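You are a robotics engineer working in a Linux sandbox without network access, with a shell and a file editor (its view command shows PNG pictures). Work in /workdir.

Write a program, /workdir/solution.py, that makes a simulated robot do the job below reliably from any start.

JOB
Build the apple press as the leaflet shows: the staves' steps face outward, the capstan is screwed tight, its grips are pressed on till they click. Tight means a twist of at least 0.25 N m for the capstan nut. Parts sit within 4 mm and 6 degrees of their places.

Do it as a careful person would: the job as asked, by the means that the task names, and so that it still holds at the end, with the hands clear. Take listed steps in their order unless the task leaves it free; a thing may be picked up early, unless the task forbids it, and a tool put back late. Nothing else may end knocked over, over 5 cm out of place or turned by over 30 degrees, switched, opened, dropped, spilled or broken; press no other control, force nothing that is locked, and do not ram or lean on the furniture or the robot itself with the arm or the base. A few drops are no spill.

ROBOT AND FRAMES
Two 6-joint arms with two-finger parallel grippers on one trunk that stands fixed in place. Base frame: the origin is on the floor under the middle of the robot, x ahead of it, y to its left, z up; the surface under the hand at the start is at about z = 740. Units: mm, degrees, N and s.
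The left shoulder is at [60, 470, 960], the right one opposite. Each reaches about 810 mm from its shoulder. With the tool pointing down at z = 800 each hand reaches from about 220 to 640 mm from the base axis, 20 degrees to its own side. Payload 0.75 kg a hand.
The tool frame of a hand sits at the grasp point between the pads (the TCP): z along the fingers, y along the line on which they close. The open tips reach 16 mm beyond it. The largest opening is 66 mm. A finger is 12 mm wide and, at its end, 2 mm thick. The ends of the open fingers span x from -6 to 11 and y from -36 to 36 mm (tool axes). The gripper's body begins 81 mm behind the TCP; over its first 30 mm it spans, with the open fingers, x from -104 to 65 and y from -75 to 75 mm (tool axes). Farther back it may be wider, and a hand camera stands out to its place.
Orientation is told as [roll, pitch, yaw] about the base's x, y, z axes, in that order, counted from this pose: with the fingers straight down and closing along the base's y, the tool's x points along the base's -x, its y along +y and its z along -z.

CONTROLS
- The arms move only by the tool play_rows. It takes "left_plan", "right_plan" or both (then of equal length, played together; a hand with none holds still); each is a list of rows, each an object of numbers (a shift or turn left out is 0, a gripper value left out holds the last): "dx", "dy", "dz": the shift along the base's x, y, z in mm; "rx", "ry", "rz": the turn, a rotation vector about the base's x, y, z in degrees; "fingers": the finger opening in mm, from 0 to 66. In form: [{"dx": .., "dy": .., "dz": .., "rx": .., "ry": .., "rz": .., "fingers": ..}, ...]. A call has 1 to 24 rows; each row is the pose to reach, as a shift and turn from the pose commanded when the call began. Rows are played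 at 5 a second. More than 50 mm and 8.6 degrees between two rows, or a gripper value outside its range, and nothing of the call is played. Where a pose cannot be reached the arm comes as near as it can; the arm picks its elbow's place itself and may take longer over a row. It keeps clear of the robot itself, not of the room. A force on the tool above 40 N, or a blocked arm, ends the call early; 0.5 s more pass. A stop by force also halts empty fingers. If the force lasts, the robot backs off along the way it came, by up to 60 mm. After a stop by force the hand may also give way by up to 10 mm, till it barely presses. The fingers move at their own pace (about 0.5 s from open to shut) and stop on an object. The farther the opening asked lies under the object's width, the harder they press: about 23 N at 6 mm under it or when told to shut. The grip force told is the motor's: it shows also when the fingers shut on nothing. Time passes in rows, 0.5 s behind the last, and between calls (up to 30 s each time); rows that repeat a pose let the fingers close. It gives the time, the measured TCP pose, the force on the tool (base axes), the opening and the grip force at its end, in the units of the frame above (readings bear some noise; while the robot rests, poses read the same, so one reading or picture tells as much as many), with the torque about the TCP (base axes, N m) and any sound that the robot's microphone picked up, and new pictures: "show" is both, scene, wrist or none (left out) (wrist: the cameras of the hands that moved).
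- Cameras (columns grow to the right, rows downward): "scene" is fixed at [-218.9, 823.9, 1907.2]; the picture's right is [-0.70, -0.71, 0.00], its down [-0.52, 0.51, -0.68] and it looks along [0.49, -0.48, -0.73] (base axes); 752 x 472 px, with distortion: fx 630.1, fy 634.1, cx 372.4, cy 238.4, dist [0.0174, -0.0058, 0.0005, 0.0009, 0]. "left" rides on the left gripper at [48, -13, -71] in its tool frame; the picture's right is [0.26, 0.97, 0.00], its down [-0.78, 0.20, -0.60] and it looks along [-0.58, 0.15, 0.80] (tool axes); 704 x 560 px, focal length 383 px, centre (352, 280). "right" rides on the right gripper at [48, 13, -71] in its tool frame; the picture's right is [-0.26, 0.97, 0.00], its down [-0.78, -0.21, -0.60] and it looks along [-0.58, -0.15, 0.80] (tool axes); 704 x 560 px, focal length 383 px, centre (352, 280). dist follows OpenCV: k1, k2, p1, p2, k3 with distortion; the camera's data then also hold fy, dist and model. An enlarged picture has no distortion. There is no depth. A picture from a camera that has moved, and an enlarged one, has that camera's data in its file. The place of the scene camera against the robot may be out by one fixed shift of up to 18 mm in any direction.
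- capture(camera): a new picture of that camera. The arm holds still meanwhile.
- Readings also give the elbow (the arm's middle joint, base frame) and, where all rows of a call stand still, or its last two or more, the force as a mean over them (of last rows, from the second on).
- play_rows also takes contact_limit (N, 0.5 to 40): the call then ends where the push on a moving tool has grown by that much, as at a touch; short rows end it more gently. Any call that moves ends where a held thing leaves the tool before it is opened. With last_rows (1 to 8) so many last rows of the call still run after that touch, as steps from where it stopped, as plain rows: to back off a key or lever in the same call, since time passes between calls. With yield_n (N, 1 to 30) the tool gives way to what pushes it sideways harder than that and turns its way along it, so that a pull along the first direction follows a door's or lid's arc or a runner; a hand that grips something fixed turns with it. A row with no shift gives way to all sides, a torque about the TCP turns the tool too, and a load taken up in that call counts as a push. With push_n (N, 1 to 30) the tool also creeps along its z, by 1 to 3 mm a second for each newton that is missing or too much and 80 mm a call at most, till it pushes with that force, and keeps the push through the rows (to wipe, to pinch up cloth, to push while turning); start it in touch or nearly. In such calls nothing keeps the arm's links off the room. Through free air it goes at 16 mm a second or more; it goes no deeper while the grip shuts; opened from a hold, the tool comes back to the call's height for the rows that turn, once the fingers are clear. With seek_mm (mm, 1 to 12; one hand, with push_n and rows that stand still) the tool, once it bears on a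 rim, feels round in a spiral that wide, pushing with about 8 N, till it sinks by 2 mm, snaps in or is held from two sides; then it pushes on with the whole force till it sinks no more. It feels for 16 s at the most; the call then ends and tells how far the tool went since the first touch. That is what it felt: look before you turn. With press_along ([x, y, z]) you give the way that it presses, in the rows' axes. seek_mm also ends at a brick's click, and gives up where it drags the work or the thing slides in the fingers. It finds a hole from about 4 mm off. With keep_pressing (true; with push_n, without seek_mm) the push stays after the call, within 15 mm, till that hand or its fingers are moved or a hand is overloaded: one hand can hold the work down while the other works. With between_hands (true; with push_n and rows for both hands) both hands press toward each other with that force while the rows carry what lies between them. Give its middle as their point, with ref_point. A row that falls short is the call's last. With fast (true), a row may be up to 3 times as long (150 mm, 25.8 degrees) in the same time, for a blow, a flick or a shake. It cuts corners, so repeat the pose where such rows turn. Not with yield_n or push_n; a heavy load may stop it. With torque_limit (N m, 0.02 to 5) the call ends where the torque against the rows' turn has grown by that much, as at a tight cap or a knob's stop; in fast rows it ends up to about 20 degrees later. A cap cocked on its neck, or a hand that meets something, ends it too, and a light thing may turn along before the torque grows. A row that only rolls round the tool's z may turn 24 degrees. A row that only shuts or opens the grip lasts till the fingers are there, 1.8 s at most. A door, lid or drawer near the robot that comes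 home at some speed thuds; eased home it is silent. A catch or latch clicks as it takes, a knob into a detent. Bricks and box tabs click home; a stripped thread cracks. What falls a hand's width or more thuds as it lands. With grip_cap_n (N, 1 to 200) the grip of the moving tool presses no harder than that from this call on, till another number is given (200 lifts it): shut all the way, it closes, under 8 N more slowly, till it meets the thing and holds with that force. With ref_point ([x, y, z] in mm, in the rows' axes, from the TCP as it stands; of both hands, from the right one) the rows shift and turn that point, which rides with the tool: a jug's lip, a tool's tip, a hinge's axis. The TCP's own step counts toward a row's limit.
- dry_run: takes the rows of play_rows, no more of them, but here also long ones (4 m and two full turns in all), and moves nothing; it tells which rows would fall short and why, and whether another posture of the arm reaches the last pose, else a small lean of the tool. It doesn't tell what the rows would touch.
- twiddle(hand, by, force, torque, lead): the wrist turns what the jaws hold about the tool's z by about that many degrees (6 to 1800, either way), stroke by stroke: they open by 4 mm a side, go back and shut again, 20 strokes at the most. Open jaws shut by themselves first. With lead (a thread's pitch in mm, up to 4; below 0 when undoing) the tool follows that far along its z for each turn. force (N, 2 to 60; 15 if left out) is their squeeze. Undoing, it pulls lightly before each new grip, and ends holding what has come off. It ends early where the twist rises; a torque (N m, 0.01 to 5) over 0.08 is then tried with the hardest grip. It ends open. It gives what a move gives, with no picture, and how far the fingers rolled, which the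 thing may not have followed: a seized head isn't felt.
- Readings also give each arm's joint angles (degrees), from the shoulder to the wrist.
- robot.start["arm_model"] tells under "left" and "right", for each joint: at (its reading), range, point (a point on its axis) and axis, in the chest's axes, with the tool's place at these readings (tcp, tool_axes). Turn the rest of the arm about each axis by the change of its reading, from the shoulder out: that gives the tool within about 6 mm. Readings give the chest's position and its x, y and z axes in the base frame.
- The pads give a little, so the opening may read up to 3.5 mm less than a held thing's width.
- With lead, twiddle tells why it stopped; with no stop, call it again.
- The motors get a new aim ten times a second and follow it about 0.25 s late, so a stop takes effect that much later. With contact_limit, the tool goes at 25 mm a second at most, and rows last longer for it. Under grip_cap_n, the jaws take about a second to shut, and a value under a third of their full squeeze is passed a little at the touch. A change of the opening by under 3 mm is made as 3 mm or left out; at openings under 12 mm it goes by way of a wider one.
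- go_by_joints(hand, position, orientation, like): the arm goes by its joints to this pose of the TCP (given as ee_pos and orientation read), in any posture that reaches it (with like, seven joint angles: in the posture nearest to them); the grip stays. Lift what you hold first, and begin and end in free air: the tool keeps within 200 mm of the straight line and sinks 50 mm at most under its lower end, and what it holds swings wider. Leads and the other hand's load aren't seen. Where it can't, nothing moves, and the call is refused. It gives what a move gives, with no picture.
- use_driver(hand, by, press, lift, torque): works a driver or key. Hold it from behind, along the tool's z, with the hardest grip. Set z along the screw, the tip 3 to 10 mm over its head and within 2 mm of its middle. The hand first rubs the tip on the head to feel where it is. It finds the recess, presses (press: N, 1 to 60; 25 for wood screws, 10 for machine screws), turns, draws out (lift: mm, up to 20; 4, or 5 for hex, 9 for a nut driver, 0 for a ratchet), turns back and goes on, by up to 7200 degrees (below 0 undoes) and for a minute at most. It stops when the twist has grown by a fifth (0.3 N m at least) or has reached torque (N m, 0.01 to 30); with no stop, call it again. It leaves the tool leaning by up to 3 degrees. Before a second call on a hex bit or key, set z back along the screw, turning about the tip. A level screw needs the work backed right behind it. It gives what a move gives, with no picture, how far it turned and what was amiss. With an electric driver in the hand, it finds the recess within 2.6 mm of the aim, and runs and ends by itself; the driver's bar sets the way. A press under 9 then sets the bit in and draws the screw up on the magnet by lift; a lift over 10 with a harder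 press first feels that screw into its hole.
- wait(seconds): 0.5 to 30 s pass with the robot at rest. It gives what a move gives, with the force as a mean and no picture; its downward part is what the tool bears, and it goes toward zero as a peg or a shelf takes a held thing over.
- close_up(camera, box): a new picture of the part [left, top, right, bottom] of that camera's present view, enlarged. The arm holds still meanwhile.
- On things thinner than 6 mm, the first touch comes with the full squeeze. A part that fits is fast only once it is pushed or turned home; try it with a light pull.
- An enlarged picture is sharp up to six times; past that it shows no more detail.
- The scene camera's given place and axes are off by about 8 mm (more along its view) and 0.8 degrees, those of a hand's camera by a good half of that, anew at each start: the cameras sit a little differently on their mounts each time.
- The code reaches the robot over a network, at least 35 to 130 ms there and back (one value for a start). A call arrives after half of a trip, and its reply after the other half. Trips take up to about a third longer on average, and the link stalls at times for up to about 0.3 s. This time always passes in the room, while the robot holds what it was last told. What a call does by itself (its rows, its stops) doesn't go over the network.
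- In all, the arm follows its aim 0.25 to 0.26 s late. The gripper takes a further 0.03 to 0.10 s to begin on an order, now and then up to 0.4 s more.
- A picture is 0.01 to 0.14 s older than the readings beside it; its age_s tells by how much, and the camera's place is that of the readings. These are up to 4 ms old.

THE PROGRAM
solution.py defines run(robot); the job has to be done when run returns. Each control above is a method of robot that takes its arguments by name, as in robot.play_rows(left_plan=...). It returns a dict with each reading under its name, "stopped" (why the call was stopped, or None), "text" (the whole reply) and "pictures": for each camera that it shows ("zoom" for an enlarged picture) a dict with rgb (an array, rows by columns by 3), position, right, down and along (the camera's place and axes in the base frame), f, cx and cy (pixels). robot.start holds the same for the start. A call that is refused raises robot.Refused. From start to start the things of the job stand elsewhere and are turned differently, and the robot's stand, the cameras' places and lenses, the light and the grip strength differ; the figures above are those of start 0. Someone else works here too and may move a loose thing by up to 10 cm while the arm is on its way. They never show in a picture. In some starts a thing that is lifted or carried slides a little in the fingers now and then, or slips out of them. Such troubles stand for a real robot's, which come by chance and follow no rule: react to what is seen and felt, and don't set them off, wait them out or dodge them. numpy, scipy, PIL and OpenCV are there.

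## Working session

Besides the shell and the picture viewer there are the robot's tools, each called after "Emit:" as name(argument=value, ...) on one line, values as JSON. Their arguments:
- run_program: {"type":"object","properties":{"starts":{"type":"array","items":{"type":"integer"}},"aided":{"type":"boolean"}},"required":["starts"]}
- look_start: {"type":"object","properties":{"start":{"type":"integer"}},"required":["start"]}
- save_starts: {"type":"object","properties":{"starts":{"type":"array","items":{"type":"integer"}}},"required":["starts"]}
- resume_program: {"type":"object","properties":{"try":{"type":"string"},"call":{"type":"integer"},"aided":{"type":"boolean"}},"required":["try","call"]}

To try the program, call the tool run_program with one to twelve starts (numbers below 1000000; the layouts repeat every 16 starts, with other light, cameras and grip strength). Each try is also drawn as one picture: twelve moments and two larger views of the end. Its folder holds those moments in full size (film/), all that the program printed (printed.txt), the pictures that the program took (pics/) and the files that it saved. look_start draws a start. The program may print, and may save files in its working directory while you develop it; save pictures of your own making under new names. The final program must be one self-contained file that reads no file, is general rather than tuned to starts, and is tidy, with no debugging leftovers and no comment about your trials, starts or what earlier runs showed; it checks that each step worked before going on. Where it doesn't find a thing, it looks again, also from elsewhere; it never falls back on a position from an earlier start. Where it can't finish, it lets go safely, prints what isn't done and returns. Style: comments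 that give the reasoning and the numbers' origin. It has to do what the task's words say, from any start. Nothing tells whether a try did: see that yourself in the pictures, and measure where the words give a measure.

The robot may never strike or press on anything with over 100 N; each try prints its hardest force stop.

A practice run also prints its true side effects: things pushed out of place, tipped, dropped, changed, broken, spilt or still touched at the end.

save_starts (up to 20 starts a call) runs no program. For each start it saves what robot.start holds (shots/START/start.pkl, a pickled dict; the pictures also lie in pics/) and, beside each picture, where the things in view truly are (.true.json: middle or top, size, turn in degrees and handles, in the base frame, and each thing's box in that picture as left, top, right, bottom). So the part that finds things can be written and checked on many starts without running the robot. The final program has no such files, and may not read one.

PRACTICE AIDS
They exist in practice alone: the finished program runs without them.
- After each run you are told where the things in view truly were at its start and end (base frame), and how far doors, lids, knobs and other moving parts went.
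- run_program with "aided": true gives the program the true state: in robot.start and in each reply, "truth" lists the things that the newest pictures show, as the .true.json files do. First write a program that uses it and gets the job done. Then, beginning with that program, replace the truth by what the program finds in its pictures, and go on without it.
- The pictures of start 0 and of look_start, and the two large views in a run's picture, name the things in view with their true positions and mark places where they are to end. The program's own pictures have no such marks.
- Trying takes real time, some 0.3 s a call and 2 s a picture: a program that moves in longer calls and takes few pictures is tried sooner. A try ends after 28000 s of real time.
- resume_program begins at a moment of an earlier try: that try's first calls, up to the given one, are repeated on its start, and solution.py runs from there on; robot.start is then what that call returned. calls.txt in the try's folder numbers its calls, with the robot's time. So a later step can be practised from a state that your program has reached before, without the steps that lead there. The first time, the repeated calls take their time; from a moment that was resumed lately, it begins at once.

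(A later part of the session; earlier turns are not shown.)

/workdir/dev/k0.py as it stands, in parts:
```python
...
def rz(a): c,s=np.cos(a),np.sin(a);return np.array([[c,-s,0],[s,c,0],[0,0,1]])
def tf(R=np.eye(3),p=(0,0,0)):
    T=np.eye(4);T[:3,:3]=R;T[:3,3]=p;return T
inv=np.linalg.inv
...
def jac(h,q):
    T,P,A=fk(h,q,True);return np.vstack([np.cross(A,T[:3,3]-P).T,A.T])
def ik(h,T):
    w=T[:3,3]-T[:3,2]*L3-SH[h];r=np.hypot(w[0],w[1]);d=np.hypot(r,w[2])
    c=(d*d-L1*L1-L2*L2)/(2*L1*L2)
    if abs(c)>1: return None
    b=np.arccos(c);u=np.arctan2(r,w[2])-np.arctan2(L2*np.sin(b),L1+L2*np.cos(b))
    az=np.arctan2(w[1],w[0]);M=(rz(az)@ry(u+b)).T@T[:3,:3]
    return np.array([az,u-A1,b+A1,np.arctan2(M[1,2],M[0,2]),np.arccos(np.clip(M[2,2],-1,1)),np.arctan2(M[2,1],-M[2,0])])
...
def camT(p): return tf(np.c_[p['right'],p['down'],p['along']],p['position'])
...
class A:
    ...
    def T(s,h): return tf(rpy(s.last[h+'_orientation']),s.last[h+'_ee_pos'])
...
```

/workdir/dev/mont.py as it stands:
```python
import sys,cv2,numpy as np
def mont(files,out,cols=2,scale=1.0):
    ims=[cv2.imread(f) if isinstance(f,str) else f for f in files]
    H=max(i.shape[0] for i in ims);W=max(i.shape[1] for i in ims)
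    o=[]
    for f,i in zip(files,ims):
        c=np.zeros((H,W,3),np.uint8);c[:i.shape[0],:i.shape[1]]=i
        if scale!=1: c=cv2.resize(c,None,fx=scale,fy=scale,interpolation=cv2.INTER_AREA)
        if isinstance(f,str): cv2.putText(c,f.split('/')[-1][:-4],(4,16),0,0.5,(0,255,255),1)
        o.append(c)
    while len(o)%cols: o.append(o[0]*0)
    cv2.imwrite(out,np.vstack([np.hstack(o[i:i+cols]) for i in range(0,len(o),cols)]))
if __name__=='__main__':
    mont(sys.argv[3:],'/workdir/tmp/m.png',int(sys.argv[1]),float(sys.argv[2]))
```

```bash
cd /workdir; python3 - <<'E'
import sys;sys.path.insert(0,'dev')
from k0 import *
np.set_printoptions(precision=2,suppress=True,linewidth=200)
log,m=pickle.load(open('runs/008_start1/log.pkl','rb'))
prev=None
for e in m[:34]:
    h=e['h'];qc=ik(h,e['path'][-1]);q=ik(h,e['T'])
    qp=ik(h,e['path'][-2]) if len(e['path'])>1 else qc
    w=np.r_[e['state'][h+'_contact_force'],np.array(e['state'][h+'_ft_torque'])*1000]
    tau=jac(h,q).T@w/1000
    print(h[0],(q/D).round(0),'step',(qc-qp)/D,'err',(qc-q)/D,'tau',tau)
from mont import mont
mont([l['pic']['rgb'][...,::-1] for l in log if l['tag']=='basez'][:9],'tmp/m.png',3,0.85)
E
```

```text
l [-71.  12. 116.  62.  41. -85.] step [-3.11  0.84  3.44  6.26 -5.47 -4.48] err [-0.08  0.37 -0.44  0.3  -0.18  0.44] tau [-0.51 -2.22 -2.42  0.54 -0.16 -0.04]
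l [-44.  13.  85.   4.  65.  59.] step [ 2.05  0.02 -2.43 -4.55  1.88 11.06] err [ 0.2  -0.2  -1.15 -0.35  0.44  0.22] tau [-0.09  1.57  4.69 -0.08  2.69  0.03]
l [-54.  15. 103.  23.  35. -15.] step [-1.23  0.31  2.42  2.59 -3.8  -9.38] err [-0.31  0.1   0.02  0.69 -0.61 -1.13] tau [-0.04 -2.33 -2.57  0.22 -0.66 -0.03]
l [-39.   3. 109. -20.  40.  -6.] step [ 2.48 -2.36  1.14 -7.45  0.91  1.7 ] err [ 0.17 -2.1   0.43 -0.91  0.1   0.34] tau [ 0.34 -0.04 -3.72 -0.17 -2.39  0.06]
l [-43.  35.  46.  -2.  95.  32.] step [-0.47  3.79 -7.32  2.15  6.23  4.15] err [-0.12  0.08 -1.76  0.24  0.69  0.17] tau [ 0.4   2.78  5.59  0.13  4.23 -0.04]
l [-58.  17.  89.  17.  57. -39.] step [-1.87 -2.52  5.69  2.33 -4.93 -8.9 ] err [-0.13 -2.19  0.    0.4  -0.29 -0.3 ] tau [-0.61 -0.53 -4.49  0.24 -2.75 -0.04]
l [-37.  -1. 120. -20.  29.  61.] step [ 2.43 -1.91  3.46 -4.27 -3.19 11.23] err [ 0.31 -2.03  0.41 -0.82 -0.68  0.72] tau [-0.26 -0.01 -3.66 -0.27 -1.63  0.03]
l [-18.  17.  94. -38.  57. 138.] step [ 2.29  2.43 -3.55 -2.12  3.76  9.6 ] err [ 0.34  0.14 -1.44 -0.41  0.74  0.45] tau [-1.53  0.48  3.74  0.59  2.18  0.01]
l [-13.  26.  85. -46.  65. 162.] step [ 1.86  3.2  -2.76 -2.88  2.65  7.87] err [ 0.14 -0.06 -1.27 -0.32  0.69  0.07] tau [-1.98  0.4   3.8   0.85  2.49  0.06]
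l [-13.  19. 109. -63.  49. 161.] step [-0.3  -2.47  6.54 -4.3  -4.48 -0.36] err [-0.31 -2.72  0.61 -0.41 -0.53 -0.28] tau [ 2.23  1.21 -2.76 -0.41 -2.07  0.09]
l [-42.  23.  67.  -1.  79.  47.] step [-2.39  0.52 -3.64  5.24  2.6  -9.48] err [-0.3  -0.39 -0.98  0.32  0.27 -0.46] tau [0.15 1.46 4.65 0.03 3.06 0.01]
l [-36.   8.  99. -16.  52.  30.] step [ 1.31 -3.36  6.7  -3.2  -5.52 -3.34] err [ 0.17 -2.36  0.48 -0.43 -0.54 -0.09] tau [ 0.25 -0.06 -3.58 -0.21 -2.15  0.05]
l [-37.  29.  67. -10.  74.  55.] step [-0.33  4.66 -6.85  1.42  4.54  5.01] err [-0.27 -0.08 -1.38  0.02  0.42  0.39] tau [-0.03  2.11  5.3   0.33  3.37 -0.04]
l [-28.  17.  96. -33.  54.  40.] step [ 1.53 -2.48  5.09 -3.85 -3.39 -2.69] err [-0.06 -2.36  0.07 -0.23 -0.28 -0.68] tau [ 1.24  0.07 -3.85 -0.32 -2.41  0.07]
l [-42.  10.  93.  -6.  59.  15.] step [-4.75 -2.06 -1.38  9.09  1.62 -8.45] err [-0.55 -2.19 -1.22  0.83  0.39 -0.83] tau [-0.18  2.68  2.25  0.02  0.31  0.01]
l [-56.  30.  58.   9.  80. -68.] step [-1.5   2.44 -3.93  1.63  2.41 -9.13] err [-0.26 -0.22 -1.21  0.45  0.38 -0.65] tau [ 0.45  2.98  5.68 -0.32  3.64 -0.03]
l [-65.  25.  73.  21.  70. -80.] step [-4.5  -4.13  8.57  6.38 -5.28 -6.26] err [-0.36 -2.69  0.48  0.98 -0.3  -0.59] tau [-1.22 -0.29 -4.31  0.15 -3.21 -0.01]
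l [-39.  33.  52.  -3.  87.  75.] step [ 1.52  0.66 -1.36 -1.49  1.04  9.21] err [ 0.24 -0.24 -1.22 -0.27  0.47  0.37] tau [-0.72  2.96  5.85 -0.06  4.04  0.01]
l [-57.   4. 131.  82.  20. -42.] step [-1.12 -1.97  5.04  5.44 -4.24 -7.38] err [-0.05 -1.96  0.52  1.11 -0.56 -0.73] tau [-0.8   0.96 -2.62  0.3  -0.68 -0.05]
l [-54.  46.  34.   8.  93. -90.] step [ 0.15  2.2  -4.97 -3.77  3.66 -2.4 ] err [ 0.28  0.06 -1.63 -0.27  0.43 -0.07] tau [ 0.71  3.48  5.75 -0.01  4.96  0.01]
l [-52.  39.  42.   4.  94. -40.] step [ 0.28 -1.32  1.47 -0.64  0.11  7.16] err [ 0.09 -2.83  0.14 -0.1  -0.14  0.15] tau [-0.55 -0.47 -2.95 -0.07 -3.07 -0.02]
l [-43.  45.  36.  -0.  96.  67.] step [ 0.72  0.63 -0.58 -0.29  0.19  8.32] err [ 0.02 -0.08 -1.25  0.    0.46  0.36] tau [ 0.37  0.25  1.58  0.11  1.86 -0.03]
l [-57.  18.  86.  18.  62.   6.] step [-2.02 -4.07  7.36  2.7  -4.91 -8.85] err [-0.17 -2.27 -0.13  0.34 -0.08 -0.37] tau [-0.77 -0.13 -4.19  0.2  -2.8   0.  ]
l [-51.   9. 113.  12.  21. -74.] step [ 0.46 -0.75  2.24 -0.54 -3.41 -6.64] err [ 0.04 -2.09  0.05  0.13 -0.24 -0.38] tau [-0.98  0.35 -3.4   0.02 -1.64  0.06]
l [-23.   4. 117. -47.  42.  79.] step [ 2.43 -0.4   0.36 -4.99  1.79 12.81] err [ 0.36 -2.04  0.05 -0.8   0.51  0.83] tau [ 0.55  0.33 -3.23 -0.54 -2.02  0.03]
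l [-63.   9. 100.  26.  52. -37.] step [ -4.57   0.81  -2.09   8.29   1.2  -13.04] err [-0.53  0.15 -1.46  0.75  0.75 -0.53] tau [ 1.12  1.11  4.03 -0.42  2.04 -0.03]
l [-63. -11.  99.  27.  53. -37.] step [ 0.   -4.58  0.    0.   -0.   -0.  ] err [ 0.02 -2.1  -0.34  0.21 -0.29 -0.17] tau [ 0.47  2.    1.58 -0.04  0.26  0.05]
l [ -0. -21. 114.   0.  88.   0.] step [ 5.28 -0.77  1.33 -2.25  2.91  3.13] err [ 0.31 -1.19  0.08 -0.2   0.51 -0.09] tau [ 0.21 -0.31 -3.28  0.24 -2.17 -0.01]
r [ 69.  36.  78. -45.  52.  66.] step [ 1.18  3.21  0.15 -5.74 -5.23  0.78] err [ 0.16 -0.17 -0.   -0.7  -0.46  0.24] tau [-0.24 -2.29 -1.84 -0.5  -0.18  0.05]
r [ 72.  33.  68. -31.  64. 108.] step [ 0.37 -0.67 -1.33  1.81  1.54  5.32] err [ 0.29 -2.68 -1.03 -0.27  0.21  0.59] tau [-0.16  3.66  2.26  0.47  0.11 -0.05]
r [46. 33. 56. 12. 77. 31.] step [-3.27  0.03 -1.53  5.46  1.65 -9.67] err [ 0.09 -2.26 -1.6   0.11  0.47  0.04] tau [ 0.45  3.07  1.96 -0.17  0.2  -0.01]
r [ 31.  27.  84.  34.  54. -96.] step [-1.07 -0.42  2.03  1.55 -1.68 -9.13] err [-0.26 -2.46 -0.33  0.41 -0.03 -0.39] tau [-1.25  0.21 -4.03  0.41 -2.87 -0.02]
r [ 77.  28.  88. -53.  52. 116.] step [ 2.56  0.19  0.22 -4.86 -0.09 11.83] err [ 0.28 -0.01 -0.34 -0.48  0.37  0.25] tau [-0.25 -2.37 -2.22 -0.66 -0.23  0.05]
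r [  33.   36.   60.   24.   68. -123.] step [-1.84  0.33 -1.18  3.26  0.67 -9.97] err [-0.12 -0.05 -1.01  0.43  0.14 -0.33] tau [ 1.25  1.45  4.49 -0.44  3.32 -0.05]
```

View /workdir/tmp/m.png

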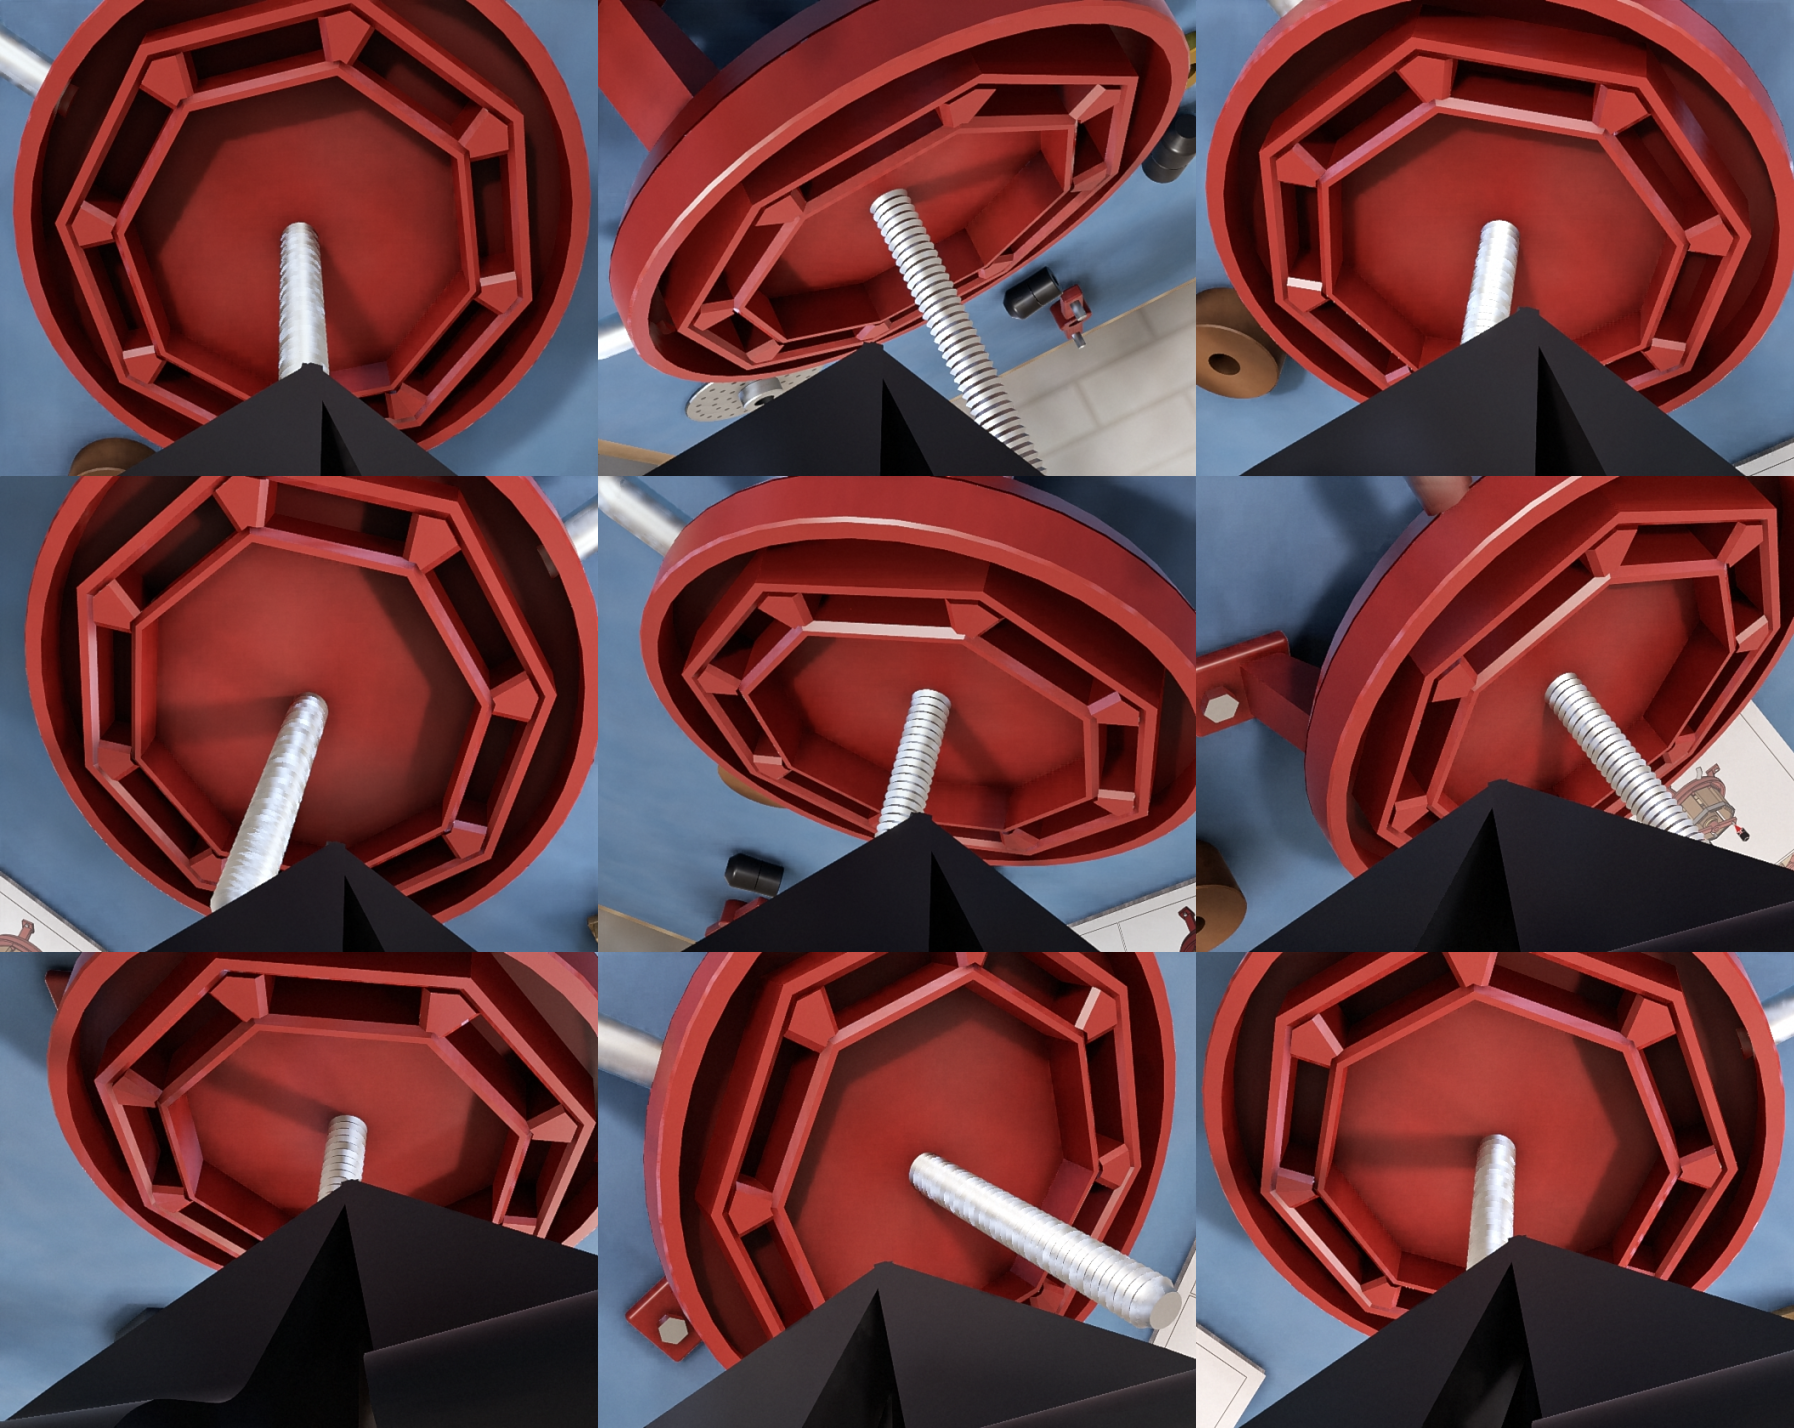

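```bash
cd /workdir; cat > dev/e0.py <<'E'
import sys;sys.path.insert(0,'/workdir/dev')
from k0 import *
import cv2
from scipy.optimize import least_squares
np.set_printoptions(precision=2,suppress=True,linewidth=200)
def px(p,Xc): return np.c_[p['cx']+p['f']*Xc[:,0]/Xc[:,2],p['cy']+p['f']*Xc[:,1]/Xc[:,2]]-0.5
def app(T,X): return X@T[:3,:3].T+T[:3,3]
def delta(x): return tf(Rot.from_rotvec(x[3:]).as_matrix(),x[:3])
def circ(r,z,n=64,c=(0,0)):
    a=(np.arange(n)+.5)*2*np.pi/n
    return np.c_[c[0]+r*np.cos(a),c[1]+r*np.sin(a),np.full(n,z)],np.c_[-np.sin(a),np.cos(a),0*a]
def octa(ap,z,half,n=6):
    P=[];T=[]
    for k in range(8):
        R=rz(k*np.pi/4)
        P.append(np.c_[np.full(n,ap),np.linspace(-half,half,n),np.full(n,z)]@R.T);T.append(np.tile(R[:,1],(n,1)))
    return np.vstack(P),np.vstack(T)
def search(p,img,T,P,Tn,sign,R,step=.5):
    """img single or multi channel. sign: + means brighter on the left of the tangent seen from above"""
    uv=px(p,app(T,P));t=px(p,app(T,P+Tn*.1))-uv;t/=np.linalg.norm(t,axis=1,keepdims=True)+1e-12
    n=np.c_[t[:,1],-t[:,0]]
    s=np.arange(-R-1,R+1+1e-6,step)
    prof=0
    for o in(-1.5,0,1.5):
        g=(uv[:,None]+n[:,None]*s[None,:,None]+t[:,None]*o).astype(np.float32)
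        prof=prof+cv2.remap(img,g[...,0],g[...,1],cv2.INTER_LINEAR,borderMode=cv2.BORDER_REPLICATE)/3
    k=int(round(.5/step)) or 1
    d=prof[:,2*k:]-prof[:,:-2*k];ss=s[k:-k]
    if d.ndim==3: d=np.linalg.norm(d,axis=2)
    else: d=np.where(sign[:,None]==0,np.abs(d),d*sign[:,None])
    w=d*np.exp(-.5*(ss/R)**2)
    pk=np.zeros_like(d,bool);pk[:,1:-1]=(d[:,1:-1]>=d[:,2:])&(d[:,1:-1]>d[:,:-2])
    i=np.clip(np.argmax(w*pk,1),1,len(ss)-2);a=np.arange(len(P))
    l,m,r=d[a,i-1],d[a,i],d[a,i+1]
    off=ss[i]+step*np.clip(.5*(l-r)/(l-2*m+r-1e-9),-1,1)
    H,W=img.shape[:2];q=uv+n*off[:,None]
    good=pk[a,i]&(q[:,0]>2)&(q[:,0]<W-3)&(q[:,1]>2)&(q[:,1]<H-3)
    return q,n,m*good,off
def fitpose(p,img,T,model,Rs,thr,prior=None,mask=None):
    for R in Rs:
        P,Tn,sg=model(T)[:3]
        q,n,m,off=search(p,img,T,P,Tn,sg,R,step=.5 if R<8 else 1)
        g=m>thr
        if mask is not None: g&=mask[np.clip(q[:,1].astype(int),0,mask.shape[0]-1),np.clip(q[:,0].astype(int),0,mask.shape[1]-1)]
        sc=max(.3,R/5)
        def f(x):
            r=((px(p,app(T@delta(x),P[g]))-q[g])*n[g]).sum(1)/sc
            return np.r_[r,x*np.array([.05]*3+[10]*3)*(1 if prior is None else prior)]
        o=least_squares(f,np.zeros(6),loss='cauchy',x_scale=[1,1,1,.01,.01,.01],max_nfev=10);T=T@delta(o.x)
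    return T,dict(q=q,n=n,g=g,r=o.fun[:-6]*sc)
def draw(p,T,P,col=(0,255,0),im=None,s=1):
    if im is None: im=cv2.resize(p['rgb'][...,::-1],None,fx=s,fy=s,interpolation=cv2.INTER_CUBIC)
    for u,v in (px(p,app(T,P))+.5)*s-.5:
        if abs(u)<5000 and abs(v)<5000: cv2.circle(im,(int(u*16),int(v*16)),12,col,-1,cv2.LINE_AA,4)
    return im
def lookup(p,T,u,v,z):
    C=inv(T);d=C[:3,:3]@np.array([(u-p['cx'])/p['f'],(v-p['cy'])/p['f'],1]);return C[:3,3]+d*(z-C[2,3])/d[2]
E
cat > dev/b1.py <<'E'
from e0 import *
from mont import mont
log,m=pickle.load(open('runs/008_start1/log.pkl','rb'))
Z=[l for l in log if l['tag']=='basez']
p=Z[0]['pic'];T=inv(camT(p))
for nm,pts in dict(rim=[(15,220),(597,260),(520,70),(110,410)],rimin=[(30,220),(583,260)],o=[(57,222),(145,42),(355,-5),(523,108),(531,303),(120,383)],i=[(125,232),(189,110),(336,76),(463,153),(467,290),(160,350)]).items():
    X=np.array([lookup(p,T,u/.85,v/.85,810) for u,v in pts]);print(nm,X[:,:2].round(1).tolist())
    if len(X)>3:
        o=least_squares(lambda x:np.hypot(*(X[:,:2]-x[:2]).T)-x[2],[480,40,80]);print(o.x,o.fun,np.arctan2(*(X[:,:2]-o.x[:2]).T[::-1])/D)
E
python3 dev/b1.py
```

```text
rim [[398.3, 2.0], [578.8, 88.5], [515.4, 122.9], [456.3, -55.0]]
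[495.22  31.27  97.78] [ 3.52  3.54 -3.93 -3.13] [-163.18   34.39   77.59 -114.3 ]
rimin [[402.7, 4.5], [574.6, 86.1]]
o [[410.8, 8.3], [414.0, 73.9], [461.3, 115.0], [523.3, 114.9], [569.9, 64.3], [454.7, -41.2]]
[490.39  36.06  84.77] [-0.49  0.48 -0.61  0.68 -0.39  0.33] [-160.78  153.62  110.24   67.31   19.53 -114.79]
i [[432.2, 16.4], [433.7, 63.1], [468.1, 94.0], [515.7, 94.7], [546.7, 56.9], [462.0, -20.0]]
[489.72  36.55  61.92] [-0.97  0.02 -0.53  1.78 -1.41  1.1 ] [-160.75  154.66  110.61   65.93   19.68 -116.13]
```

```bash
cd /workdir; cat > dev/b2.py <<'E'
from e0 import *
from mont import mont
log,m=pickle.load(open('runs/008_start1/log.pkl','rb'))
V=[l for l in log if l['cam']!='scene']
B=tf(p=(488,40,810))
names=['r1','z1','r2','a3','z3','a4','a6','z6']
x0=np.array([100,0,95.5,78,0,75,56.5,0.])
def model(x,sel=(0,1,2,3,4)):
    r1,z1,r2,a3,z3,a4,a6,z6=x
    parts=[(circ(r1,z1),1),(circ(r2,z1),-1),(octa(a3,z3,27),1),(octa(a4,z3,16),-1),(octa(a6,z6,19),-1)]
    parts=[parts[i] for i in sel]
    return np.vstack([a[0][0] for a in parts]),np.vstack([a[0][1] for a in parts]),np.concatenate([np.full(len(a[0][0]),a[1]) for a in parts])
def prep(p):
    a=cv2.GaussianBlur(p['rgb'].astype(np.float32),(0,0),.7)
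    red=np.clip((a[...,0]-a[...,2])/(a[...,0]+a[...,2]+20),-.2,.4)
    fing=cv2.morphologyEx(((a.max(2)<70)&(red<.1)).astype(np.uint8),cv2.MORPH_OPEN,np.ones((15,15)))
    return np.log(a[...,0]+10),red,cv2.dilate(fing,np.ones((9,9)))==0
ims=[]
for l in V:
    p=l['pic'];R,red,mask=l['prep']=prep(p);T=inv(camT(p))@B
    if l['tag']=='basez': T=Tl
    else:
        def sil(T):
            c=inv(T)[:3,3];P,Tn=circ(100,0);near=(P[:,:2]@c[:2])>100**2;P[near,2]=-22
            return P,Tn,np.ones(len(P))
        T,_=fitpose(p,cv2.GaussianBlur(red,(0,0),2),T,sil,[40,20,10],.02,mask=mask,prior=3)
        best=None
        for yaw in(-4,0,4):
            t,i=fitpose(p,R,T@tf(rz(yaw*D)),lambda T:model(x0),[6,4,3,2],.04,mask=mask)
            sc=(np.abs(i['r'])<.7).sum()
            if best is None or sc>best[0]:best=sc,t
        T=best[1]
    Tl=l['T']=T
x=x0.copy()
for it,Rr in enumerate([3,3,2,2,2]):
    M=[]
    for l in V:
        k=l['pic']['f']/383
        l['T'],i=fitpose(l['pic'],l['prep'][0],l['T'],lambda T:model(x),[Rr*k],.04,mask=l['prep'][2],prior=.1);M.append(i)
    def f(y):
        xx=np.r_[100,0,y[:6]];P=model(xx)[0]
        return np.concatenate([((px(l['pic'],app(l['T']@delta(y[6+6*j:12+6*j]),P[i['g']]))-i['q'][i['g']])*i['n'][i['g']]).sum(1) for j,(l,i) in enumerate(zip(V,M))])
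    from scipy.sparse import lil_matrix
    ns=np.cumsum([0]+[i['g'].sum() for i in M]);S=lil_matrix((ns[-1],6+6*len(V)));S[:,:6]=1
    for j in range(len(V)):S[ns[j]:ns[j+1],6+6*j:12+6*j]=1
    o=least_squares(f,np.r_[x[2:],np.zeros(6*len(V))],jac_sparsity=S,loss='cauchy',f_scale=.4,x_scale='jac',max_nfev=15)
    x=np.r_[100,0,o.x[:6]]
    for j,l in enumerate(V): l['T']=l['T']@delta(o.x[6+6*j:12+6*j])
    print(dict(zip(names,x.round(2).tolist())),np.median(np.abs(o.fun)))
print([ (np.abs(i['r'])<.6).sum().item() for i in M])
mont([draw(l['pic'],l['T'],model(x)[0]) for l in V if l['tag']=='basez'][:6],'tmp/m.png',3,.9)
pickle.dump([{k:v for k,v in l.items() if k!='prep'} for l in V],open('tmp/b2.pkl','wb'))
E
time python3 dev/b2.py
```

```text
{'r1': 100.0, 'z1': 0.0, 'r2': 95.18, 'a3': 78.82, 'z3': 0.05, 'a4': 74.69, 'a6': 56.7, 'z6': 0.38} 0.6374780744750433
{'r1': 100.0, 'z1': 0.0, 'r2': 94.62, 'a3': 79.11, 'z3': 0.1, 'a4': 74.06, 'a6': 57.17, 'z6': 0.96} 0.630032561995718
{'r1': 100.0, 'z1': 0.0, 'r2': 94.23, 'a3': 79.12, 'z3': 0.01, 'a4': 73.78, 'a6': 57.39, 'z6': 1.84} 0.3316569163841866
{'r1': 100.0, 'z1': 0.0, 'r2': 94.09, 'a3': 78.99, 'z3': 0.04, 'a4': 73.69, 'a6': 57.33, 'z6': 1.98} 0.22684656294568326
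{'r1': 100.0, 'z1': 0.0, 'r2': 93.97, 'a3': 78.87, 'z3': 0.05, 'a4': 73.59, 'a6': 57.26, 'z6': 2.0} 0.22802682238015562
[148, 147, 154, 135, 150, 135, 143, 144, 155, 168, 148, 151, 152, 139, 149, 130, 142, 138, 150, 141, 150, 137, 151, 147, 149, 136, 130, 119, 147, 153, 153, 39, 105, 121, 139, 38, 15, 143, 113, 155, 134, 139, 97, 107, 52, 118, 88, 117, 103, 122, 41, 112, 115, 134, 111, 53, 97, 32, 132, 41, 20, 110]
real	0m13.438s
user	0m16.416s
sys	0m0.425s
```

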